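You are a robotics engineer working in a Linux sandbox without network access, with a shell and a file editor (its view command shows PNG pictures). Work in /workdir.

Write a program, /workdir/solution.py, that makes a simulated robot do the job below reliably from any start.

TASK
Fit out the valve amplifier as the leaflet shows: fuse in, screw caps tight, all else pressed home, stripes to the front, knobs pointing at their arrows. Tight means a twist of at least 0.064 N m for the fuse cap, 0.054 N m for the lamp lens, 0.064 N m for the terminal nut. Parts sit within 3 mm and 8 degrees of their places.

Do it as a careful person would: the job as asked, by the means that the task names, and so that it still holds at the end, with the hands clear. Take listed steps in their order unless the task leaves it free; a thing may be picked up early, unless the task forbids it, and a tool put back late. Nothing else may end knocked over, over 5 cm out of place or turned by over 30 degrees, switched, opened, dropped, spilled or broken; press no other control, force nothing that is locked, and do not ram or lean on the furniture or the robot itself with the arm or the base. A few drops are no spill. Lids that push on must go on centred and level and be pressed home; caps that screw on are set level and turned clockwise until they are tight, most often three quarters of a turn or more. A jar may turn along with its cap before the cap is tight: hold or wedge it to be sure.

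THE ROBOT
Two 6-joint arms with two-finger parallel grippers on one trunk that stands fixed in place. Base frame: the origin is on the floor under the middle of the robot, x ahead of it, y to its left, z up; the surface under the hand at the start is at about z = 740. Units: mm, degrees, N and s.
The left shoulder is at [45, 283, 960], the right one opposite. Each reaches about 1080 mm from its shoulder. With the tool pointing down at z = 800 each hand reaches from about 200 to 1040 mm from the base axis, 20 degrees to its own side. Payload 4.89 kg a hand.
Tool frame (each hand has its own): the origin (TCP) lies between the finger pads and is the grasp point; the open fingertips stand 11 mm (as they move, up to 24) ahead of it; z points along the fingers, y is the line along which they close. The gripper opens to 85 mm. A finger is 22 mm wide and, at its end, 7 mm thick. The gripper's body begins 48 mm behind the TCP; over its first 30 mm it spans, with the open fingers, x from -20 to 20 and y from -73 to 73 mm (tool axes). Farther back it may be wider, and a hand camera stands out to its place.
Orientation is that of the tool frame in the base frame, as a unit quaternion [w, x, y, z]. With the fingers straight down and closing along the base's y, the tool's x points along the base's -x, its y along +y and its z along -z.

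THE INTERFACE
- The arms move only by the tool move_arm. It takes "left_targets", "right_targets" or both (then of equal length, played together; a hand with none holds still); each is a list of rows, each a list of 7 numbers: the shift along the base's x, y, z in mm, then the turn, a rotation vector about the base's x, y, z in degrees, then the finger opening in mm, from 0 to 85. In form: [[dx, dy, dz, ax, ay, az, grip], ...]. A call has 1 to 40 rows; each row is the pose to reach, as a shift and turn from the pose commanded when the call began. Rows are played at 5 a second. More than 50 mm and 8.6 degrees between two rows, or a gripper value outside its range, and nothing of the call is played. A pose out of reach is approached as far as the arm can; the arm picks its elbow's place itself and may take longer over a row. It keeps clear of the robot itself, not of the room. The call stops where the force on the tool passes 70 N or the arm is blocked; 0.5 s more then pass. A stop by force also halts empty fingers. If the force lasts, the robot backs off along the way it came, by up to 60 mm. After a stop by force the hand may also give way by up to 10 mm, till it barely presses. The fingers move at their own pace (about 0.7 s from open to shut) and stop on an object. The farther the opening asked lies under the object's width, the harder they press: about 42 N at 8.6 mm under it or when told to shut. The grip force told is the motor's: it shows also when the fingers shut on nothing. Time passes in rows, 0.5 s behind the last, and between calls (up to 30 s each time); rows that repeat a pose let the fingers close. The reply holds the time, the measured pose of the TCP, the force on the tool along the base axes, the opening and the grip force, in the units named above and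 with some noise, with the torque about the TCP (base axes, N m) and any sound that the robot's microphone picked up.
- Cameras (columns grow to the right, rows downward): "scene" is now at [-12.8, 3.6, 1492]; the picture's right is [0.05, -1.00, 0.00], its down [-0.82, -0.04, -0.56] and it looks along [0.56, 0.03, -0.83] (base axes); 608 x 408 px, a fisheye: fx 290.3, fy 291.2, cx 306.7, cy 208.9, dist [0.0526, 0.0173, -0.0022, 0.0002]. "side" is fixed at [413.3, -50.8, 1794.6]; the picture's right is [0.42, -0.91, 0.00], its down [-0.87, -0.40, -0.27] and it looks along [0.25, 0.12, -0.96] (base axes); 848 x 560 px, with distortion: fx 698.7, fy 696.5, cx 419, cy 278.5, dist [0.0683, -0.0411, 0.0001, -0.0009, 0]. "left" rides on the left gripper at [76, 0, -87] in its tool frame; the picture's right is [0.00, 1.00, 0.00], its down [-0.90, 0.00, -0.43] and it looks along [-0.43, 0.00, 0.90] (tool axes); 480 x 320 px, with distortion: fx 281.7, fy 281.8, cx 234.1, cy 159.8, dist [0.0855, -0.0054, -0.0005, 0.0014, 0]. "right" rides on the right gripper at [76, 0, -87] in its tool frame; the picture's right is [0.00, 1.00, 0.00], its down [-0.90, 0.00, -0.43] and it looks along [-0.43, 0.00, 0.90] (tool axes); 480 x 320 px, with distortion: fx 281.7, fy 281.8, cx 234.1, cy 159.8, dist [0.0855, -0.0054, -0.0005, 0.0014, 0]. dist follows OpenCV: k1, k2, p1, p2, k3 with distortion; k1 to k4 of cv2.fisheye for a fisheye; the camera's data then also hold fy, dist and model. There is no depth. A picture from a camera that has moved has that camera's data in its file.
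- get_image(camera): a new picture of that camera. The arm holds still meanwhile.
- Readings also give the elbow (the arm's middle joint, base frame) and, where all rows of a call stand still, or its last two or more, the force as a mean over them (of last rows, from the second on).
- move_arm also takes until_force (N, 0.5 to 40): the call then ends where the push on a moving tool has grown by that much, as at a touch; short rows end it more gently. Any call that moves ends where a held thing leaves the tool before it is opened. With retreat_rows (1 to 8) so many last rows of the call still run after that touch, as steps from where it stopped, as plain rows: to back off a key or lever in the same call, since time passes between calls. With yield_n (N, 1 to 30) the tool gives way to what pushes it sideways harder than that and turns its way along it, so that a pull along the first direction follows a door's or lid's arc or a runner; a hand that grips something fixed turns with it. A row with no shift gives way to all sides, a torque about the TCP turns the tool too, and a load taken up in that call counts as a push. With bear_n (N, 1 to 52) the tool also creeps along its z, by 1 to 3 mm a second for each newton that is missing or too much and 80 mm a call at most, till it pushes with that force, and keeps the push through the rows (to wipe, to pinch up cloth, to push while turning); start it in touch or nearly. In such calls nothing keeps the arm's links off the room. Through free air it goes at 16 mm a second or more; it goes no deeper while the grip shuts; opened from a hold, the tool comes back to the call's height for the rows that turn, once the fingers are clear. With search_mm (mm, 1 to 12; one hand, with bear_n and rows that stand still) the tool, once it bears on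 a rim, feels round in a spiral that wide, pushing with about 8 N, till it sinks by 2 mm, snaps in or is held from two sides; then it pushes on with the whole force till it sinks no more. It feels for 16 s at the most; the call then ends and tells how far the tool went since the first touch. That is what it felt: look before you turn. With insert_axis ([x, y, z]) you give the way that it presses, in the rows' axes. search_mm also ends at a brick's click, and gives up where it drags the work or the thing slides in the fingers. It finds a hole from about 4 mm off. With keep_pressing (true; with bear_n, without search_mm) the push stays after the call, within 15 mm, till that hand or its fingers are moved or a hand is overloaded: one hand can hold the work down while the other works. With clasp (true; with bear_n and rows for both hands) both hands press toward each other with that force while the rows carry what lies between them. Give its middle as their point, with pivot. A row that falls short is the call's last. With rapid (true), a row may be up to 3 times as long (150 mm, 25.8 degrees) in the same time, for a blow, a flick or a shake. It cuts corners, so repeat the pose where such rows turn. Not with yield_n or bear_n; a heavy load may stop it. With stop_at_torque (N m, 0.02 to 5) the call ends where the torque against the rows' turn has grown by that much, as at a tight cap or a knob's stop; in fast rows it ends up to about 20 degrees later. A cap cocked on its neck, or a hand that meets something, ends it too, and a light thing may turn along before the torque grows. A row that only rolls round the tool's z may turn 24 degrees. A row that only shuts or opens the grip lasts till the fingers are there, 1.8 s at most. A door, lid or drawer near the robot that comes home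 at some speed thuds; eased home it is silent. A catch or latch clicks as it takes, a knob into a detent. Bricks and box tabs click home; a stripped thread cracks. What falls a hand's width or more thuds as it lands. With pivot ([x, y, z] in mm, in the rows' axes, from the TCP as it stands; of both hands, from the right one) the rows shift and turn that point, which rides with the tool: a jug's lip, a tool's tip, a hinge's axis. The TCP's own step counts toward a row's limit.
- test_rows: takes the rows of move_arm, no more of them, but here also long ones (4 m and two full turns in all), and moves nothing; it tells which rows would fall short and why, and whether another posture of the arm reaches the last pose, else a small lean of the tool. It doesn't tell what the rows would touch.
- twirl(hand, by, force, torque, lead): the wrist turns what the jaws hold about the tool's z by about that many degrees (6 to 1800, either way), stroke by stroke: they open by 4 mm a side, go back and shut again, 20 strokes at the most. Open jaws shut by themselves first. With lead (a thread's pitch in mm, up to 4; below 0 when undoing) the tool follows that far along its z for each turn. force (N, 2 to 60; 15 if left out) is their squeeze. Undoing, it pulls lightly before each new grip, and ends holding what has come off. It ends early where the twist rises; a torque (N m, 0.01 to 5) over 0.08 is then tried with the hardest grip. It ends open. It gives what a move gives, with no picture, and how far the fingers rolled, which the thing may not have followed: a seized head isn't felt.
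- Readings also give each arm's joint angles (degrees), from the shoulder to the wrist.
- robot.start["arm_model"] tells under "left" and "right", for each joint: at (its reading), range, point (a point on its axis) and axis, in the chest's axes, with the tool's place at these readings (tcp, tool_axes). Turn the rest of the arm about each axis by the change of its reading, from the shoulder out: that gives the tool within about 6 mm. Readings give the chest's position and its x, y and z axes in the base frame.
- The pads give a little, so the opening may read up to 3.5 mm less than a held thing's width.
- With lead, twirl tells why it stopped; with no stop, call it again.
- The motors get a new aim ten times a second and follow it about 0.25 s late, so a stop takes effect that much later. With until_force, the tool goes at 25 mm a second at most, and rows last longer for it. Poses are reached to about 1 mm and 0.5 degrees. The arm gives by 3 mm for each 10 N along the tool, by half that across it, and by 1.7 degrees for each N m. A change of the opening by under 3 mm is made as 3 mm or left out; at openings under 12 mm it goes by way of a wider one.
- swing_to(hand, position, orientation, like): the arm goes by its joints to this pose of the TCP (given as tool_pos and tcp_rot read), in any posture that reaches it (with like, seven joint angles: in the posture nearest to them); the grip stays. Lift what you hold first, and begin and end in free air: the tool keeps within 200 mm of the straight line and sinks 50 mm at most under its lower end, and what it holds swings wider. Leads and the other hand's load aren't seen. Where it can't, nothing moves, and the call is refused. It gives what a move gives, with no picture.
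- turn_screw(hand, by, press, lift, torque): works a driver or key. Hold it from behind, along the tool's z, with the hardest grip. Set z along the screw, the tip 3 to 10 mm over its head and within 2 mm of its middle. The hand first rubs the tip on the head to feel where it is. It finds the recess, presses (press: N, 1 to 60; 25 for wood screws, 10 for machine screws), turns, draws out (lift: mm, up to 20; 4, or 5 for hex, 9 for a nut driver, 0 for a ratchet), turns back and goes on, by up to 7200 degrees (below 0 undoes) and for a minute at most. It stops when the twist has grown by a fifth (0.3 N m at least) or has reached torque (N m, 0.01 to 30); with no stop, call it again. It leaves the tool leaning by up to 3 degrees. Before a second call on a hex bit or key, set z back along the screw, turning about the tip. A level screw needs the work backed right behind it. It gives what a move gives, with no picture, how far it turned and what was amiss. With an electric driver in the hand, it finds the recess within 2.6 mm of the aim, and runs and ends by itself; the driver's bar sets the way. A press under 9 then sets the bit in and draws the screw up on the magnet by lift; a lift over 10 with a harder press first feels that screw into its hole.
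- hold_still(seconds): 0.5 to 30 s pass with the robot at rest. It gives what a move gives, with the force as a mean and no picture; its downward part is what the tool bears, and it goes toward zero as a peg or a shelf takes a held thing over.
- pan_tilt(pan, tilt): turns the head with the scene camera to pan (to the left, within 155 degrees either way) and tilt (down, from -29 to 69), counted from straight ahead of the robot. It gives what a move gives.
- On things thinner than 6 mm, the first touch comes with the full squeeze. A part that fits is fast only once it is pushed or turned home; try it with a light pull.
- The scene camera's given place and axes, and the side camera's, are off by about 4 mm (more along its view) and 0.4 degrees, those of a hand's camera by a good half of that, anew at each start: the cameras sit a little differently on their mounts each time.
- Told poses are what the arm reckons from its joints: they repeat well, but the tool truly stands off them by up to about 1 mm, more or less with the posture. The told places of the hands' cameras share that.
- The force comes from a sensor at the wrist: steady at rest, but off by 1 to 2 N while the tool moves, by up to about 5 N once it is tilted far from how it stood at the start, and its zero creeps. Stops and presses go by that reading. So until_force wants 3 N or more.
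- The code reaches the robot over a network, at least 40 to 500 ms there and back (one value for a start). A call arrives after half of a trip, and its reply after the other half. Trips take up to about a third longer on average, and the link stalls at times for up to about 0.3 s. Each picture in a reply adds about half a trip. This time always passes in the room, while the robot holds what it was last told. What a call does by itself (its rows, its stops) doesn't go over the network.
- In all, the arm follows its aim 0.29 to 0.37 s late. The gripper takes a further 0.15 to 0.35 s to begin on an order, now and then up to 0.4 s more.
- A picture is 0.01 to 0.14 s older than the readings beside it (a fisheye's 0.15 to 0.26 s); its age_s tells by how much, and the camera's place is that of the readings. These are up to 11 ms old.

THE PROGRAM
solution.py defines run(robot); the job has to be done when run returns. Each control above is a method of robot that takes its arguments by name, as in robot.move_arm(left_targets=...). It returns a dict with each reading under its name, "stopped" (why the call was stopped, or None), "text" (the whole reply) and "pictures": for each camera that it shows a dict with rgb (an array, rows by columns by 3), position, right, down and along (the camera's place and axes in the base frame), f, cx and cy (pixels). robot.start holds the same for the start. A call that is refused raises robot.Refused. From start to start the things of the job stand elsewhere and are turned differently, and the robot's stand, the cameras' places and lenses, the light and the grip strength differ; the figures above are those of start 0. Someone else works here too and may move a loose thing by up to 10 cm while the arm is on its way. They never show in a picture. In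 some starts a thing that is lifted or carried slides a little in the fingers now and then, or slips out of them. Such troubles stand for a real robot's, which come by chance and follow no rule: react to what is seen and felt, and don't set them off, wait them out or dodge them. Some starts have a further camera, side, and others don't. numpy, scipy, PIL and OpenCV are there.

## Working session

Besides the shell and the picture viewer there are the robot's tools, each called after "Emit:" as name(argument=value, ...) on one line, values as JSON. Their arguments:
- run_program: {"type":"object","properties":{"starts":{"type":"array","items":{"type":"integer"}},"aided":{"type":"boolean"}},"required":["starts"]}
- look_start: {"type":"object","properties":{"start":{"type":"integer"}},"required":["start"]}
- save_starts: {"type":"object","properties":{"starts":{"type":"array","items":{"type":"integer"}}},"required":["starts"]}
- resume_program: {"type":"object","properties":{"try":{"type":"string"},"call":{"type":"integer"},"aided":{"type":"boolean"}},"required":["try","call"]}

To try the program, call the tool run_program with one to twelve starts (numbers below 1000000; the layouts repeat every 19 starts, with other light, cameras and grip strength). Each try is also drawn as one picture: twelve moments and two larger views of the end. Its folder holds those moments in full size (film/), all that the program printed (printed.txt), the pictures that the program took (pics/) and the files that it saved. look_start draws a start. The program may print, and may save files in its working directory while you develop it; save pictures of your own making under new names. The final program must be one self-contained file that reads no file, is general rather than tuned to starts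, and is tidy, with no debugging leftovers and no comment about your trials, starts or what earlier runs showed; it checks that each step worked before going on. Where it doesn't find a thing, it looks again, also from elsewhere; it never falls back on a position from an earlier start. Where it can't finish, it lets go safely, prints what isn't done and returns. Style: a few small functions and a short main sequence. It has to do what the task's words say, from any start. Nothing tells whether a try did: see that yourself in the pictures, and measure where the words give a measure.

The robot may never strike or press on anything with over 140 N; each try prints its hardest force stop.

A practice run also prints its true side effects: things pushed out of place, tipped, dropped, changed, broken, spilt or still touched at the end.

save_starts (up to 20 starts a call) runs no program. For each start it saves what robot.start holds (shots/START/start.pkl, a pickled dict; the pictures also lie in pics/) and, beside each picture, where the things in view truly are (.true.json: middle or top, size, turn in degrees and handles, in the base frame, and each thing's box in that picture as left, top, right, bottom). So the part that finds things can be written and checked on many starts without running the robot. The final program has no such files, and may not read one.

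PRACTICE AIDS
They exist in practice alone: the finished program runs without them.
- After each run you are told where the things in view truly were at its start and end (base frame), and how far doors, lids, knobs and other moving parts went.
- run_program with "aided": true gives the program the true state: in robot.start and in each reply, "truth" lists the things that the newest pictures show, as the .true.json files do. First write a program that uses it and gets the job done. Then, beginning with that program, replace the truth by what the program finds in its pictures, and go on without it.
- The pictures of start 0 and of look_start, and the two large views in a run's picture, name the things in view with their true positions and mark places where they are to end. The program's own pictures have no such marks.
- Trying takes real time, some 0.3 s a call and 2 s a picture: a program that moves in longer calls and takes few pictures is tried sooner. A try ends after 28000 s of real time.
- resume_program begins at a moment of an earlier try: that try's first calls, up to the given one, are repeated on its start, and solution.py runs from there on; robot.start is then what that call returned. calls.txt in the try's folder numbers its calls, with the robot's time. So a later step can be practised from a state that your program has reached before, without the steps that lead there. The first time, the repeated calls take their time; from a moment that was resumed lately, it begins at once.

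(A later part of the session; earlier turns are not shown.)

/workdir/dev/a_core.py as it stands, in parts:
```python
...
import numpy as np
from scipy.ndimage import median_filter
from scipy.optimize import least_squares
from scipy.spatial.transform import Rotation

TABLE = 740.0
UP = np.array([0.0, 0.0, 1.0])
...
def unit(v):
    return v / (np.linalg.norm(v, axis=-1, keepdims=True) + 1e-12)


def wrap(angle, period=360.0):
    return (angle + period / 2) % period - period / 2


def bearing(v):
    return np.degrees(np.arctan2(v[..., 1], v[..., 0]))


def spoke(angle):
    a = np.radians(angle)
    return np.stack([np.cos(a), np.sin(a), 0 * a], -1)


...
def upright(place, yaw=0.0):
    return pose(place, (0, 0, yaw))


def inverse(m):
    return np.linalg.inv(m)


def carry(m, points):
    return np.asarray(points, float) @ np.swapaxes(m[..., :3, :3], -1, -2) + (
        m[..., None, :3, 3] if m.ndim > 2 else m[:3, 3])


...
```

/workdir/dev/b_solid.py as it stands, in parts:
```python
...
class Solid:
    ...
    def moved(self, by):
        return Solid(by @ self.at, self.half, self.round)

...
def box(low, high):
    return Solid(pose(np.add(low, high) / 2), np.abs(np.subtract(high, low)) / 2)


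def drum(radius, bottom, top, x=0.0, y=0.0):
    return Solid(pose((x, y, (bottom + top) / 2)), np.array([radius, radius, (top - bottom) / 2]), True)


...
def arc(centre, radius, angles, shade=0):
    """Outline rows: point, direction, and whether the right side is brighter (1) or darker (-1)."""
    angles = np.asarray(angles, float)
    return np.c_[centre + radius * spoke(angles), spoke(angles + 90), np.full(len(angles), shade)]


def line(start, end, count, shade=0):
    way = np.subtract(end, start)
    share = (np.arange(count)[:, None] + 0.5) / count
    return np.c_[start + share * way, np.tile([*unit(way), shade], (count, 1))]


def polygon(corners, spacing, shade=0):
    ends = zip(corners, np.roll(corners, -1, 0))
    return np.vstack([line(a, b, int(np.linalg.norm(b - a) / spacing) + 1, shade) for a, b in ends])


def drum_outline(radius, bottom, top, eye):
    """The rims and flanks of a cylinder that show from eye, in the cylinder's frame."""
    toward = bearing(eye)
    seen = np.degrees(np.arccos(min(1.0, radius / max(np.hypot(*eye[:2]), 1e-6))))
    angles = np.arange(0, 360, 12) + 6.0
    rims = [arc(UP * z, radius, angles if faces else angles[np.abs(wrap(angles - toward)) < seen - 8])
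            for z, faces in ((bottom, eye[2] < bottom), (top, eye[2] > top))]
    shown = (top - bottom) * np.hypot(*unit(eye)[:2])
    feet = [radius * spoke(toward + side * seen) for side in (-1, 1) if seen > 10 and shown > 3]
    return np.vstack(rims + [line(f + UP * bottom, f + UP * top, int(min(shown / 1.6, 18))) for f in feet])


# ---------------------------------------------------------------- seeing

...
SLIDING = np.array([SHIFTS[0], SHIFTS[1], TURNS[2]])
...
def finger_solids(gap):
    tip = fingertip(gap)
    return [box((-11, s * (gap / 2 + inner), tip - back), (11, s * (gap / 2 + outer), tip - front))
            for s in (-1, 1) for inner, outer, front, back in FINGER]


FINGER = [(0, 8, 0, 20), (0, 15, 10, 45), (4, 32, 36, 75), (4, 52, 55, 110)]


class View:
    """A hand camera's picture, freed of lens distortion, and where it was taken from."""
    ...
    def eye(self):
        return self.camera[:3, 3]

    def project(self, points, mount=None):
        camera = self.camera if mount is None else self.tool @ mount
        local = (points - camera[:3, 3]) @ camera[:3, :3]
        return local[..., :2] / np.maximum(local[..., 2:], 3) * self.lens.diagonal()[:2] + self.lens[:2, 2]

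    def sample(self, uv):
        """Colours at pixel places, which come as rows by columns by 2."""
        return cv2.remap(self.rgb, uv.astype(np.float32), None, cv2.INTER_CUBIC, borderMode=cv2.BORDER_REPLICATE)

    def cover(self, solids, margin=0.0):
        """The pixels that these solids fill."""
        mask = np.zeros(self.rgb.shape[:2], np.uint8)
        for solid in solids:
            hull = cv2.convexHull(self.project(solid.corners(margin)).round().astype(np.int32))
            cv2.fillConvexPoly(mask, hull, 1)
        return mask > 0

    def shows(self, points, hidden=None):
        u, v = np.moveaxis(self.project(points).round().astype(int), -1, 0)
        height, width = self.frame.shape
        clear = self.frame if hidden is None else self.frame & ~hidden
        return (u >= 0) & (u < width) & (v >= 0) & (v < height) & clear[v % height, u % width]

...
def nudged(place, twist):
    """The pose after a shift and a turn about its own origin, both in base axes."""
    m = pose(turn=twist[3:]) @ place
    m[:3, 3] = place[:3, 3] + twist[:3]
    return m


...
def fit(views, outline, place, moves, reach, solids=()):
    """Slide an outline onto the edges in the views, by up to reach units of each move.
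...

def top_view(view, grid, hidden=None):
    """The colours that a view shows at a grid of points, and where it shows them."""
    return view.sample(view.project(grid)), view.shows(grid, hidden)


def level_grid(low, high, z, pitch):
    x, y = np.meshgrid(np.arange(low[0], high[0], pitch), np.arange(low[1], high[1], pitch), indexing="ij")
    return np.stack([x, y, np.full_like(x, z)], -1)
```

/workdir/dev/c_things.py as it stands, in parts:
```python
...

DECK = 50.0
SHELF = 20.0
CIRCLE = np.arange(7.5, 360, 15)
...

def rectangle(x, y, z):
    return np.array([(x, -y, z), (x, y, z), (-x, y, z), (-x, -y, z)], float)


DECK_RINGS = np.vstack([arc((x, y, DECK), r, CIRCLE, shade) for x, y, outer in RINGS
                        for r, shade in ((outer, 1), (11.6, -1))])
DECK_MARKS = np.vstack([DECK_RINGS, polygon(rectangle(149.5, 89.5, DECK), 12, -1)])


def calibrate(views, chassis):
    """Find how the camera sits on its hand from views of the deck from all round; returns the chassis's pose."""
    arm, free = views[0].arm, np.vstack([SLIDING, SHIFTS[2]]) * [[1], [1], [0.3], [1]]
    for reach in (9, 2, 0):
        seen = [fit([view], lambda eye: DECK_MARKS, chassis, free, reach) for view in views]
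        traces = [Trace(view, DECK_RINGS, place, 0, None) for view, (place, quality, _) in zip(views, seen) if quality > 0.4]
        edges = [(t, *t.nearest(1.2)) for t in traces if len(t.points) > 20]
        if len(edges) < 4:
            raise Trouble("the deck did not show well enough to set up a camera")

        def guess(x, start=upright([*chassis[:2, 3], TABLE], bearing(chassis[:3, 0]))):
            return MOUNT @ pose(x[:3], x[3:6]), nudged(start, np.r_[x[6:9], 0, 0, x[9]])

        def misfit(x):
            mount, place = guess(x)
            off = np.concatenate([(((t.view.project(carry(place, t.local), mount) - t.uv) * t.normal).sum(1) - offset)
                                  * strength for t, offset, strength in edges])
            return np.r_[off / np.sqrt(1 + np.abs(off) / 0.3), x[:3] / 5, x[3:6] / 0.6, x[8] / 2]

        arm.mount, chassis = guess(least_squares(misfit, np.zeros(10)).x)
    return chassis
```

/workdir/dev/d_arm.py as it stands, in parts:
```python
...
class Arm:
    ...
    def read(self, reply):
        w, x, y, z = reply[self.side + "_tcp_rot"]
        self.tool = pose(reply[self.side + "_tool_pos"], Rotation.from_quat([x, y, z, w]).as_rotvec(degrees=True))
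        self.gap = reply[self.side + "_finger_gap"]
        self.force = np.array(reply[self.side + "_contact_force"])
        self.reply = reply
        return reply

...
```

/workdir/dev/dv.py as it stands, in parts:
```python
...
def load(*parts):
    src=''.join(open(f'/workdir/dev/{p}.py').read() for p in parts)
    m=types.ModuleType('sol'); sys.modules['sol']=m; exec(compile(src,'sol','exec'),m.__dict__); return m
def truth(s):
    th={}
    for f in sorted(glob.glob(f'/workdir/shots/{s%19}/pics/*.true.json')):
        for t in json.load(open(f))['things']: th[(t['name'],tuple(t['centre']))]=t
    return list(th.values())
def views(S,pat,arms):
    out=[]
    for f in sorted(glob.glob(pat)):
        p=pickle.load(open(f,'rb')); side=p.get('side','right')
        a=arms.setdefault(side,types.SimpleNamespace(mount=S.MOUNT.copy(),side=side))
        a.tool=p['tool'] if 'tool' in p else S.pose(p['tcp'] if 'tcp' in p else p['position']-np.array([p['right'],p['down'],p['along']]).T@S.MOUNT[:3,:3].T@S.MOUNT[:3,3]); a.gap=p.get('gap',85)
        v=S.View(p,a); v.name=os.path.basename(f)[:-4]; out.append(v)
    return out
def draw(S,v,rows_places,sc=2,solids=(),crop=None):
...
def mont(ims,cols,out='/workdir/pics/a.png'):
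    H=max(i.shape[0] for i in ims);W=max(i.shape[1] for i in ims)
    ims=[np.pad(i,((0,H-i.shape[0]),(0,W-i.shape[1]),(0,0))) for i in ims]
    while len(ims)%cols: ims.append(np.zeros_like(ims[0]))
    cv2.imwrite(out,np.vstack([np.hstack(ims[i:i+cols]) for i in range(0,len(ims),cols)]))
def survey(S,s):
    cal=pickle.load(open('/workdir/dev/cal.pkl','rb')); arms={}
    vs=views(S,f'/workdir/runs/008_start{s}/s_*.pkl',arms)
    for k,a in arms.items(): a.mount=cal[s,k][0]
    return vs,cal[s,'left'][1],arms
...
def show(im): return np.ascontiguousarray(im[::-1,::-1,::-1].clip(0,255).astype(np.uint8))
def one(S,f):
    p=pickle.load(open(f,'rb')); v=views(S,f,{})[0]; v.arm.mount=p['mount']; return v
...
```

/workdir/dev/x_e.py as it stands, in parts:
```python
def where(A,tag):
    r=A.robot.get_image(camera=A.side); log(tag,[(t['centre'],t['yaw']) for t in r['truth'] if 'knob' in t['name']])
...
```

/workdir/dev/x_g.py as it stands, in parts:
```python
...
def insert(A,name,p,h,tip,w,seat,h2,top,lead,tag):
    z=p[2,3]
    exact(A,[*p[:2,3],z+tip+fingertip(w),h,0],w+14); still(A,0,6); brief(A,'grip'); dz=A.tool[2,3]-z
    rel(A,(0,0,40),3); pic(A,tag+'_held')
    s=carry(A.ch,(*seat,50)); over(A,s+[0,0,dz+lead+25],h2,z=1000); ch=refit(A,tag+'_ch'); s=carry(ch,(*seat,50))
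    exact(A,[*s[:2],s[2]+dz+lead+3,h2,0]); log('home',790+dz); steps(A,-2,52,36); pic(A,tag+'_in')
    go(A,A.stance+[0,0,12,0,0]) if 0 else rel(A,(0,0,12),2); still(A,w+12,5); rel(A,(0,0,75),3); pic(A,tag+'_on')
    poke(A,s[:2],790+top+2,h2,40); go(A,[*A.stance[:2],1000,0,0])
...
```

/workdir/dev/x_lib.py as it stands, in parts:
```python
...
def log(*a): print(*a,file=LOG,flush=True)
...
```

View /workdir/pics/a.png

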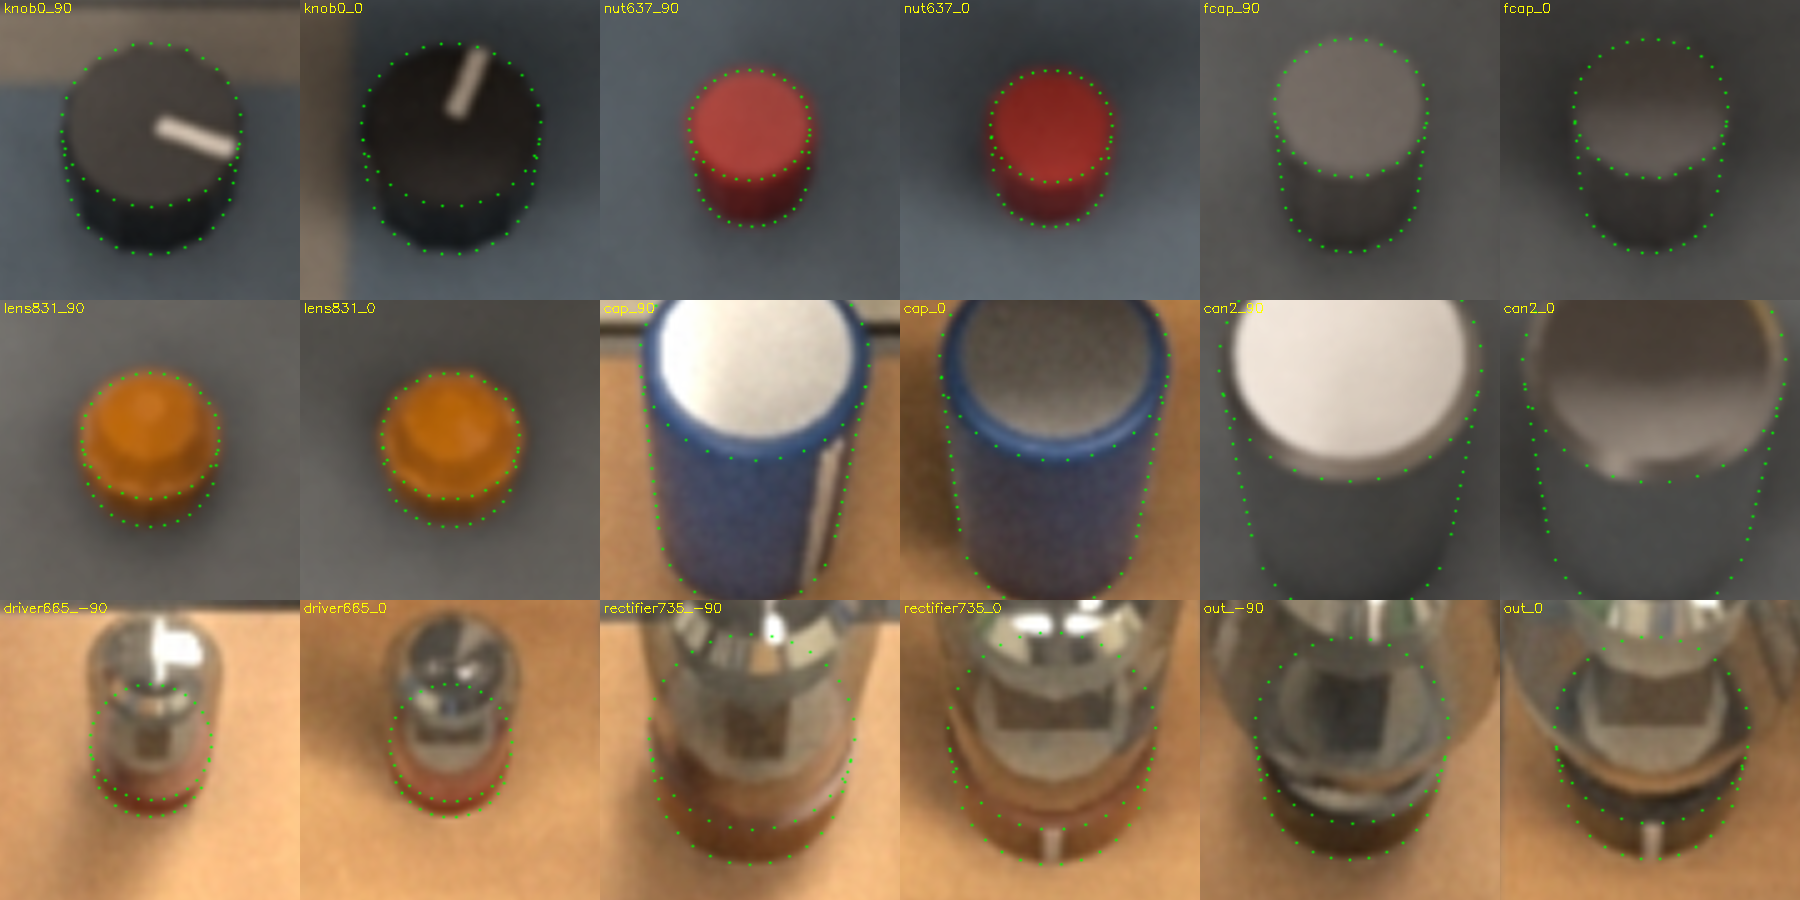

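```bash
cd /workdir/dev && cat > t9.py <<'EOF'
from dv import *
S=load('a_core','b_solid','c_things')
cal=pickle.load(open('cal.pkl','rb')); ims=[]
for s in (1,15,17):
    vs,ch,_=survey(S,s); th=truth(s); d=sorted([t['centre'] for t in th if t['name']=='output valve'],key=lambda c:c[1]); f=[t['centre'] for t in th if 'cartridge' in t['name']][0]
    yaw=S.bearing(np.array(d[1])-f); pl=S.upright([*(np.array(d[0])+f)[:2]/2,740],yaw)
    vs=[v for v in vs if v.name in('s_left0','s_left1','s_left3','s_left2')]
    for L in (129,130,131):
      for W in (62,63,64,65,66):
        rows=S.polygon(S.rectangle(L,W,20),8); p,q,n=S.fit(vs,lambda e:rows,pl,S.SLIDING*[[1],[1],[.4]],0)
        if q>.45: print(s,L,W,round(q,2),(p-pl)[:2,3])
    g=S.level_grid((-150,-80),(150,80),20,.5); ims.append(show(vs[0].sample(vs[0].project(S.carry(pl,g)))))
    for x in (-105,-35,35,105):
        for y in (-34,34): cv2.circle(ims[-1],(int((80-y)*2),int((150-x)*2)),16,(0,255,0))
mont(ims,3)
EOF
python t9.py
python - <<'EOF'
import sys; sys.path.insert(0,'/workdir/dev')
from dv import *
S=load('a_core','b_solid','c_things')
cal=pickle.load(open('/workdir/dev/cal.pkl','rb')); ims=[cv2.imread('/workdir/pics/a.png')]
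vs=views(S,'/workdir/runs/008_start1/c_right*.pkl',{}); vs[0].arm.mount,ch=cal[1,'right']
sol=[S.box((s*82,46,50),(s*148,76,106)).moved(ch) for s in(-1,1)]+[S.box((s*89,30,50),(s*141,92,100)).moved(ch) for s in(-1,1)]
a=[draw(S,v,[],1,sol) for v in vs[:4]]
mont([ims[0],np.vstack([np.hstack(a[:2]),np.hstack(a[2:])])],2)
EOF
```

```text
15 129 63 0.45 [ 0.1  -0.24]
15 130 63 0.46 [-0.76 -0.22]
15 131 63 0.46 [ 1.24 -0.23]
17 129 62 0.51 [1.   0.56]
17 129 63 0.5 [1.02 1.03]
17 130 62 0.51 [-0.23  0.55]
17 130 63 0.5 [-0.29  1.  ]
17 131 62 0.52 [-1.2   0.55]
17 131 63 0.5 [-1.18  0.97]
```

View /workdir/pics/a.png

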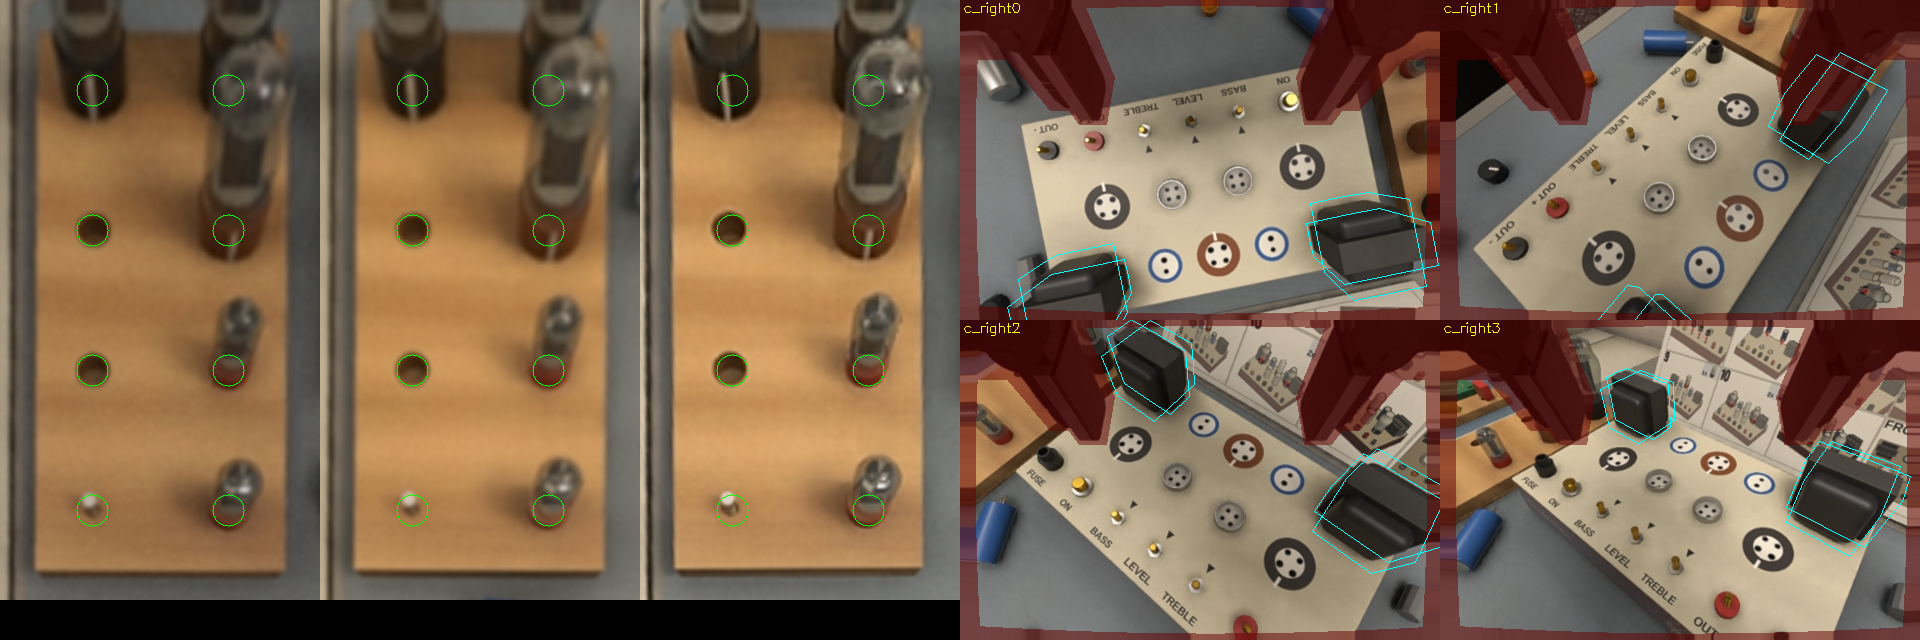

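```bash
cd /workdir/dev && cp b_solid.py old_b.py && cp c_things.py old_c.py && python - <<'EOF'
s=open('b_solid.py').read()
a=s.index('def drum_outline'); b=s.index('# ---------------------------------------------------------------- seeing')
s=s[:a]+'''def rectangle(x, y, z):
    return np.array([(x, -y, z), (x, y, z), (-x, y, z), (-x, -y, z)], float)


def lathe_outline(profile, eye):
    """The rims and flanks that show from eye of a round thing, given as (radius, height) from below."""
    corners = np.array([(0, profile[0][1]), *profile, (0, profile[-1][1])], float)
    normals = unit(np.diff(corners, axis=0)[:, ::-1] * [1, -1])
    angles, toward, away = np.arange(5.0, 360, 10), bearing(eye), max(np.hypot(*eye[:2]), 1e-6)
    offsets = normals[:, 1] * eye[2] - (normals * corners[:-1]).sum(1)
    faces = normals[:, :1] * away * np.cos(np.radians(angles - toward)) + offsets[:, None] > 0
    rows = []
    for i, (radius, height) in enumerate(profile):
        sharp = normals[i] @ normals[i + 1] < 0.6
        rows.append(arc(UP * height, radius, angles[faces[i] | faces[i + 1] if sharp else faces[i] ^ faces[i + 1]]))
    for low, high, normal, offset in zip(corners[1:], corners[2:], normals[1:], offsets[1:]):
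        count = int(min((high[1] - low[1]) * np.hypot(*unit(eye)[:2]) / 1.6, 18))
        if count and abs(offset) < normal[0] * away:
            for side in np.array([-1, 1]) * np.degrees(np.arccos(-offset / normal[0] / away)):
                rows.append(line(*(r * spoke(toward + side) + UP * z for r, z in (low, high)), count))
    return np.vstack(rows)


'''+s[b:]
s=s.replace("FINGER = [(0, 8, 0, 20), (0, 15, 10, 45), (4, 32, 36, 75), (4, 52, 55, 110)]\n\n\n","")
s=s.replace('''    return [box((-11, s * (gap / 2 + inner), tip - back), (11, s * (gap / 2 + outer), tip - front))
            for s in (-1, 1) for inner, outer, front, back in FINGER]''','''    pieces = [(11, 0, 7.5, 0, 38), (11, 0, 14, 6, 42), (14, 0, 33, 40, 60), (19, -gap / 2, 43, 58, 85)]
    return [box((-x, side * (gap / 2 + inner), tip - back), (x, side * (gap / 2 + outer), tip - front))
            for side in (-1, 1) for x, inner, outer, front, back in pieces]''')
a=s.index('def top_view')
s=s[:a]+'''def level_grid(low, high, z, pitch):
    x, y = np.meshgrid(np.arange(low[0], high[0], pitch), np.arange(low[1], high[1], pitch), indexing="ij")
    return np.stack([x, y, np.full_like(x, z)], -1)


def edge_field(views, grid, solids=()):
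    """The edges that the views show in a level grid, as complex numbers: their strength, and twice their angle."""
    total, weights = 0, 0.02
    for view in views:
        colour = cv2.GaussianBlur(view.sample(view.project(grid)), (0, 0), 0.7)
        slope = cv2.Sobel(colour, -1, 0, 1) / 4 + 1j * cv2.Sobel(colour, -1, 1, 0) / 4
        shown = cv2.erode(view.shows(grid, view.cover(solids, 2)).astype(np.uint8), np.ones((5, 5)))
        weight = shown * unit(view.eye - grid)[..., 2] ** 4
        total = total + weight * (slope ** 2).sum(-1) / ((np.abs(slope) ** 2).sum(-1) + (1.5 * view.grain) ** 2)
        weights = weights + weight
    return gaussian_filter(total / weights, 0.6).astype(np.complex64)


def sightings(edges, grid, rows, yaws, count, allowed=True):
    """The poses in the grid at which a flat outline best matches an edge field, with their scores."""
    pitch = grid[1, 0, 0] - grid[0, 0, 0]
    size = int(np.linalg.norm(rows[:, :2], axis=1).max() / pitch) + 1
    scores = []
    for yaw in yaws:
        cells = size - np.round(carry(upright(0, yaw), rows[:, :3])[:, :2] / pitch).astype(int)
        kernel = np.zeros((2 * size + 1,) * 2, np.complex64)
        np.add.at(kernel, tuple(cells.T), -np.exp(-2j * np.radians(bearing(rows[:, 3:5]) + yaw)) / len(rows))
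        scores.append(fftconvolve(edges, kernel, "same").real * allowed)
    best, which = np.max(scores, 0), np.argmax(scores, 0)
    peaks = np.argwhere((best == maximum_filter(best, size)) & (best > 0.05))
    peaks = sorted(map(tuple, peaks), key=lambda cell: -best[cell])[:count]
    return [(upright(grid[cell], yaws[which[cell]]), best[cell]) for cell in peaks]


def stereo_points(view, neighbours):
    """The points of textured surfaces on which two views from either side agree with this one."""
    def texture(v):
        grey = cv2.pyrDown(np.log(v.rgb.mean(-1) + 30))
        return (grey - cv2.blur(grey, (5, 1))) * cv2.erode(v.frame.astype(np.uint8), np.ones((5, 13)))[::2, ::2]

    def mean(image):
        return cv2.blur(image, (7, 5))

    half = np.diag([0.5, 0.5, 1.0])
    own, rays, depths = texture(view), inverse(half @ view.lens), 1 / np.linspace(1 / 750, 1 / 170, 140)
    energy, match = mean(own ** 2), np.ones((len(depths), *own.shape), np.float32)
    for other in neighbours:
        theirs, step = texture(other), inverse(other.camera) @ view.camera
        for layer, depth in zip(match, depths):
            plane = half @ other.lens @ (step[:3, :3] + np.outer(step[:3, 3], UP) / depth) @ rays
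            seen = cv2.warpPerspective(theirs, plane, own.shape[::-1], flags=cv2.WARP_INVERSE_MAP | cv2.INTER_LINEAR)
            np.minimum(layer, mean(own * seen) / np.sqrt(np.abs(energy * mean(seen ** 2)) + 1e-8), out=layer)
    best = match.argmax(0)
    rival = np.where(np.abs(np.arange(len(depths))[:, None, None] - best) > 4, match, -1).max(0)
    v, u = np.nonzero((match.max(0) > np.maximum(0.8, rival + 0.12)) & (np.abs(own) > 0.02))
    return carry(view.camera, np.c_[u, v, np.ones(len(u))] @ rays.T * depths[best[v, u], None])
'''
open('b_solid.py','w').write(s)
s=open('a_core.py').read()
s=s.replace("from scipy.ndimage import median_filter\n","from scipy.ndimage import distance_transform_edt, gaussian_filter, maximum_filter\n").replace("from scipy.spatial.transform","from scipy.signal import fftconvolve\nfrom scipy.spatial import ConvexHull, cKDTree\nfrom scipy.spatial.transform")
open('a_core.py','w').write(s)
s=open('c_things.py').read()
a=s.index('def rectangle'); b=s.index('DECK_RINGS =')
s=s[:a].rstrip('\n')+'\n'+s[b:]
s=s.replace("(11.6, -1)","(11.7, -1)")
s=s.replace("\n\ndef calibrate",'''CHASSIS = [box((-150, -90, 0), (150, 90, DECK)), drum(9, DECK, 72, -128, -62), drum(9, DECK, 61, -87, -62),
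           *(drum(4, DECK, 65, x, -62) for x in (-42, 0, 42)), *(drum(5, DECK, 68, x, -62) for x in (87, 128)),
           *(drum(13, DECK, 57, x, -3) for x in (-29, 29)),
           *(box((side * 82, 47, DECK), (side * 146, 74, 106)) for side in (-1, 1)),
           *(box((side * 89, 33, DECK), (side * 139, 88, 100)) for side in (-1, 1))]
RACK = box((-135, -62.5, 0), (135, 62.5, SHELF))
RACK_MARKS = np.vstack([polygon(rectangle(135, 62.5, SHELF), 6), *(arc((x, 34, SHELF), 8, CIRCLE) for x in (-35, 35))])


def find_plate(views, marks, solids=()):
    """The pose of a thing on the table whose level top carries these marks, and how well they showed."""
    grid = level_grid((300, -650), (1100, 650), TABLE + marks[0, 2], 2.5)
    seen = sightings(edge_field(views, grid, solids), grid, marks, np.arange(0, 360, 2), 3)
    fits = [fit(views, lambda eye: marks, nudged(place, [0, 0, -marks[0, 2], 0, 0, 0]), PLATE_MOVES, 6, solids)
            for place, _ in seen]
    return [(place, score, quality) for (place, quality, _), (_, score) in zip(fits, seen)]


def calibrate''').replace("DECK = 50.0\n","PLATE_MOVES = SLIDING * [[1], [1], [0.4]]\nDECK = 50.0\n")
open('c_things.py','w').write(s)
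EOF
cat > t10.py <<'EOF'
from dv import *
S=load('a_core','b_solid','c_things')
import time
for s in [0,1,2,3,8,10,14,15,16,17,18]:
    vs=views(S,f'/workdir/runs/008_start{s}/s_*.pkl',{}); th=truth(s); t0=time.time()
    ch=[t for t in th if 'chassis' in t['name']][0]
    d=sorted([t['centre'] for t in th if t['name']=='output valve'],key=lambda c:c[1]); f=[t['centre'] for t in th if 'cartridge' in t['name']][0]
    for marks,c,yaw in ((S.DECK_MARKS,ch['centre'],ch['yaw']),(S.RACK_MARKS,(np.array(d[0])+f)/2,S.bearing(np.array(d[1])-f))):
        r=S.find_plate(vs,marks)
        print(s,(r[0][0][:2,3]-c[:2]).round(1),S.wrap(S.bearing(r[0][0][:3,0])-yaw).round(1),np.array([x[1:] for x in r]).T.ravel(),end=' | ')
    print(round(time.time()-t0,1))
EOF
python t10.py
```

```text
0 [-3.3 -5.3] -0.4 [0.75 0.4  0.27 0.42 0.24 0.14] | 0 [-2.5 -6.6] 0.1 [0.67 0.41 0.4  0.42 0.33 0.29] | 4.4
1 [-2.3  1.7] 0.2 [0.77 0.37 0.28 0.49 0.3  0.18] | 1 [-2.9  1.8] 0.3 [0.77 0.44 0.39 0.49 0.38 0.25] | 4.3
2 [-0.6  1.1] -0.0 [0.71 0.36 0.28 0.46 0.29 0.19] | 2 [-0.  -1.2] 0.4 [0.74 0.44 0.37 0.35 0.33 0.36] | 4.2
3 [ 0.1 -3.3] -0.1 [0.74 0.31 0.28 0.41 0.28 0.18] | 3 [ 0.1 -2.1] -0.1 [0.77 0.46 0.4  0.53 0.34 0.25] | 4.4
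8 [-1.7 -0.6] -0.2 [0.76 0.36 0.29 0.46 0.27 0.17] | 8 [-1.5 -0.2] 0.0 [0.79 0.44 0.35 0.58 0.33 0.27] | 4.1
10 [-1.2  1.2] -0.0 [0.74 0.36 0.29 0.45 0.3  0.2 ] | 10 [-1.1  1.1] 0.1 [0.78 0.46 0.36 0.59 0.42 0.32] | 4.6
14 [-0.3  0.2] 0.3 [0.78 0.39 0.29 0.59 0.36 0.17] | 14 [-1.  -0.1] -0.0 [0.8  0.46 0.38 0.59 0.28 0.3 ] | 5.0
15 [ 2.2 -1.4] -0.4 [0.77 0.38 0.28 0.54 0.33 0.16] | 15 [ 2.4 -2.5] -0.3 [0.8  0.45 0.37 0.48 0.33 0.32] | 4.4
16 [-0.1 -1.6] -0.6 [0.76 0.38 0.28 0.5  0.3  0.18] | 16 [ 0.2 -2. ] -0.1 [0.81 0.43 0.36 0.61 0.32 0.25] | 4.1
17 [-1.6 -1.7] -0.1 [0.74 0.39 0.28 0.47 0.31 0.19] | 17 [ 0.6 -0.9] -0.0 [0.77 0.45 0.37 0.44 0.43 0.29] | 4.1
18 [-1.2 -0.7] 0.1 [0.72 0.34 0.32 0.46 0.32 0.15] | 18 [-2.  2.] -0.0 [0.67 0.47 0.36 0.35 0.27 0.33] | 3.8
```

```bash
cd /workdir && ls dev runs && wc -l dev/*.py
```

```text
dev:
a_core.py
b_solid.py
ba0.py
c_things.py
cal.pkl
d_arm.py
dv.py
exp_survey.py
g0.py
lib0.py
mont.py
old_b.py
old_c.py
pk2png.py
t1.py
t10.py
t2.py
t3.py
t4.py
t5.py
t6.py
t7.py
t8.py
t9.py
x_a.py
x_b.py
x_c.py
x_d.py
x_e.py
x_f.py
x_g.py
x_lib.py

runs:
002_start1
003_start1
004_start1
005_start1
006_start1
006_start20
007_start1
007_start20
008_start0
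008_start1
008_start10
008_start14
008_start15
008_start16
008_start17
008_start18
008_start2
008_start3
008_start6
008_start8
009_start0
010_start0
011_start0
012_start0
013_start0
014_start0
015_start0
   92 dev/a_core.py
  306 dev/b_solid.py
   45 dev/ba0.py
   51 dev/c_things.py
   61 dev/d_arm.py
   54 dev/dv.py
   68 dev/exp_survey.py
   15 dev/g0.py
   31 dev/lib0.py
   14 dev/mont.py
  249 dev/old_b.py
   40 dev/old_c.py
    8 dev/pk2png.py
   15 dev/t1.py
   11 dev/t10.py
   33 dev/t2.py
   17 dev/t3.py
   13 dev/t4.py
    6 dev/t5.py
    9 dev/t6.py
    9 dev/t7.py
   23 dev/t8.py
   15 dev/t9.py
   17 dev/x_a.py
   20 dev/x_b.py
   21 dev/x_c.py
   23 dev/x_d.py
   10 dev/x_e.py
   32 dev/x_f.py
   32 dev/x_g.py
   74 dev/x_lib.py
 1414 total
```

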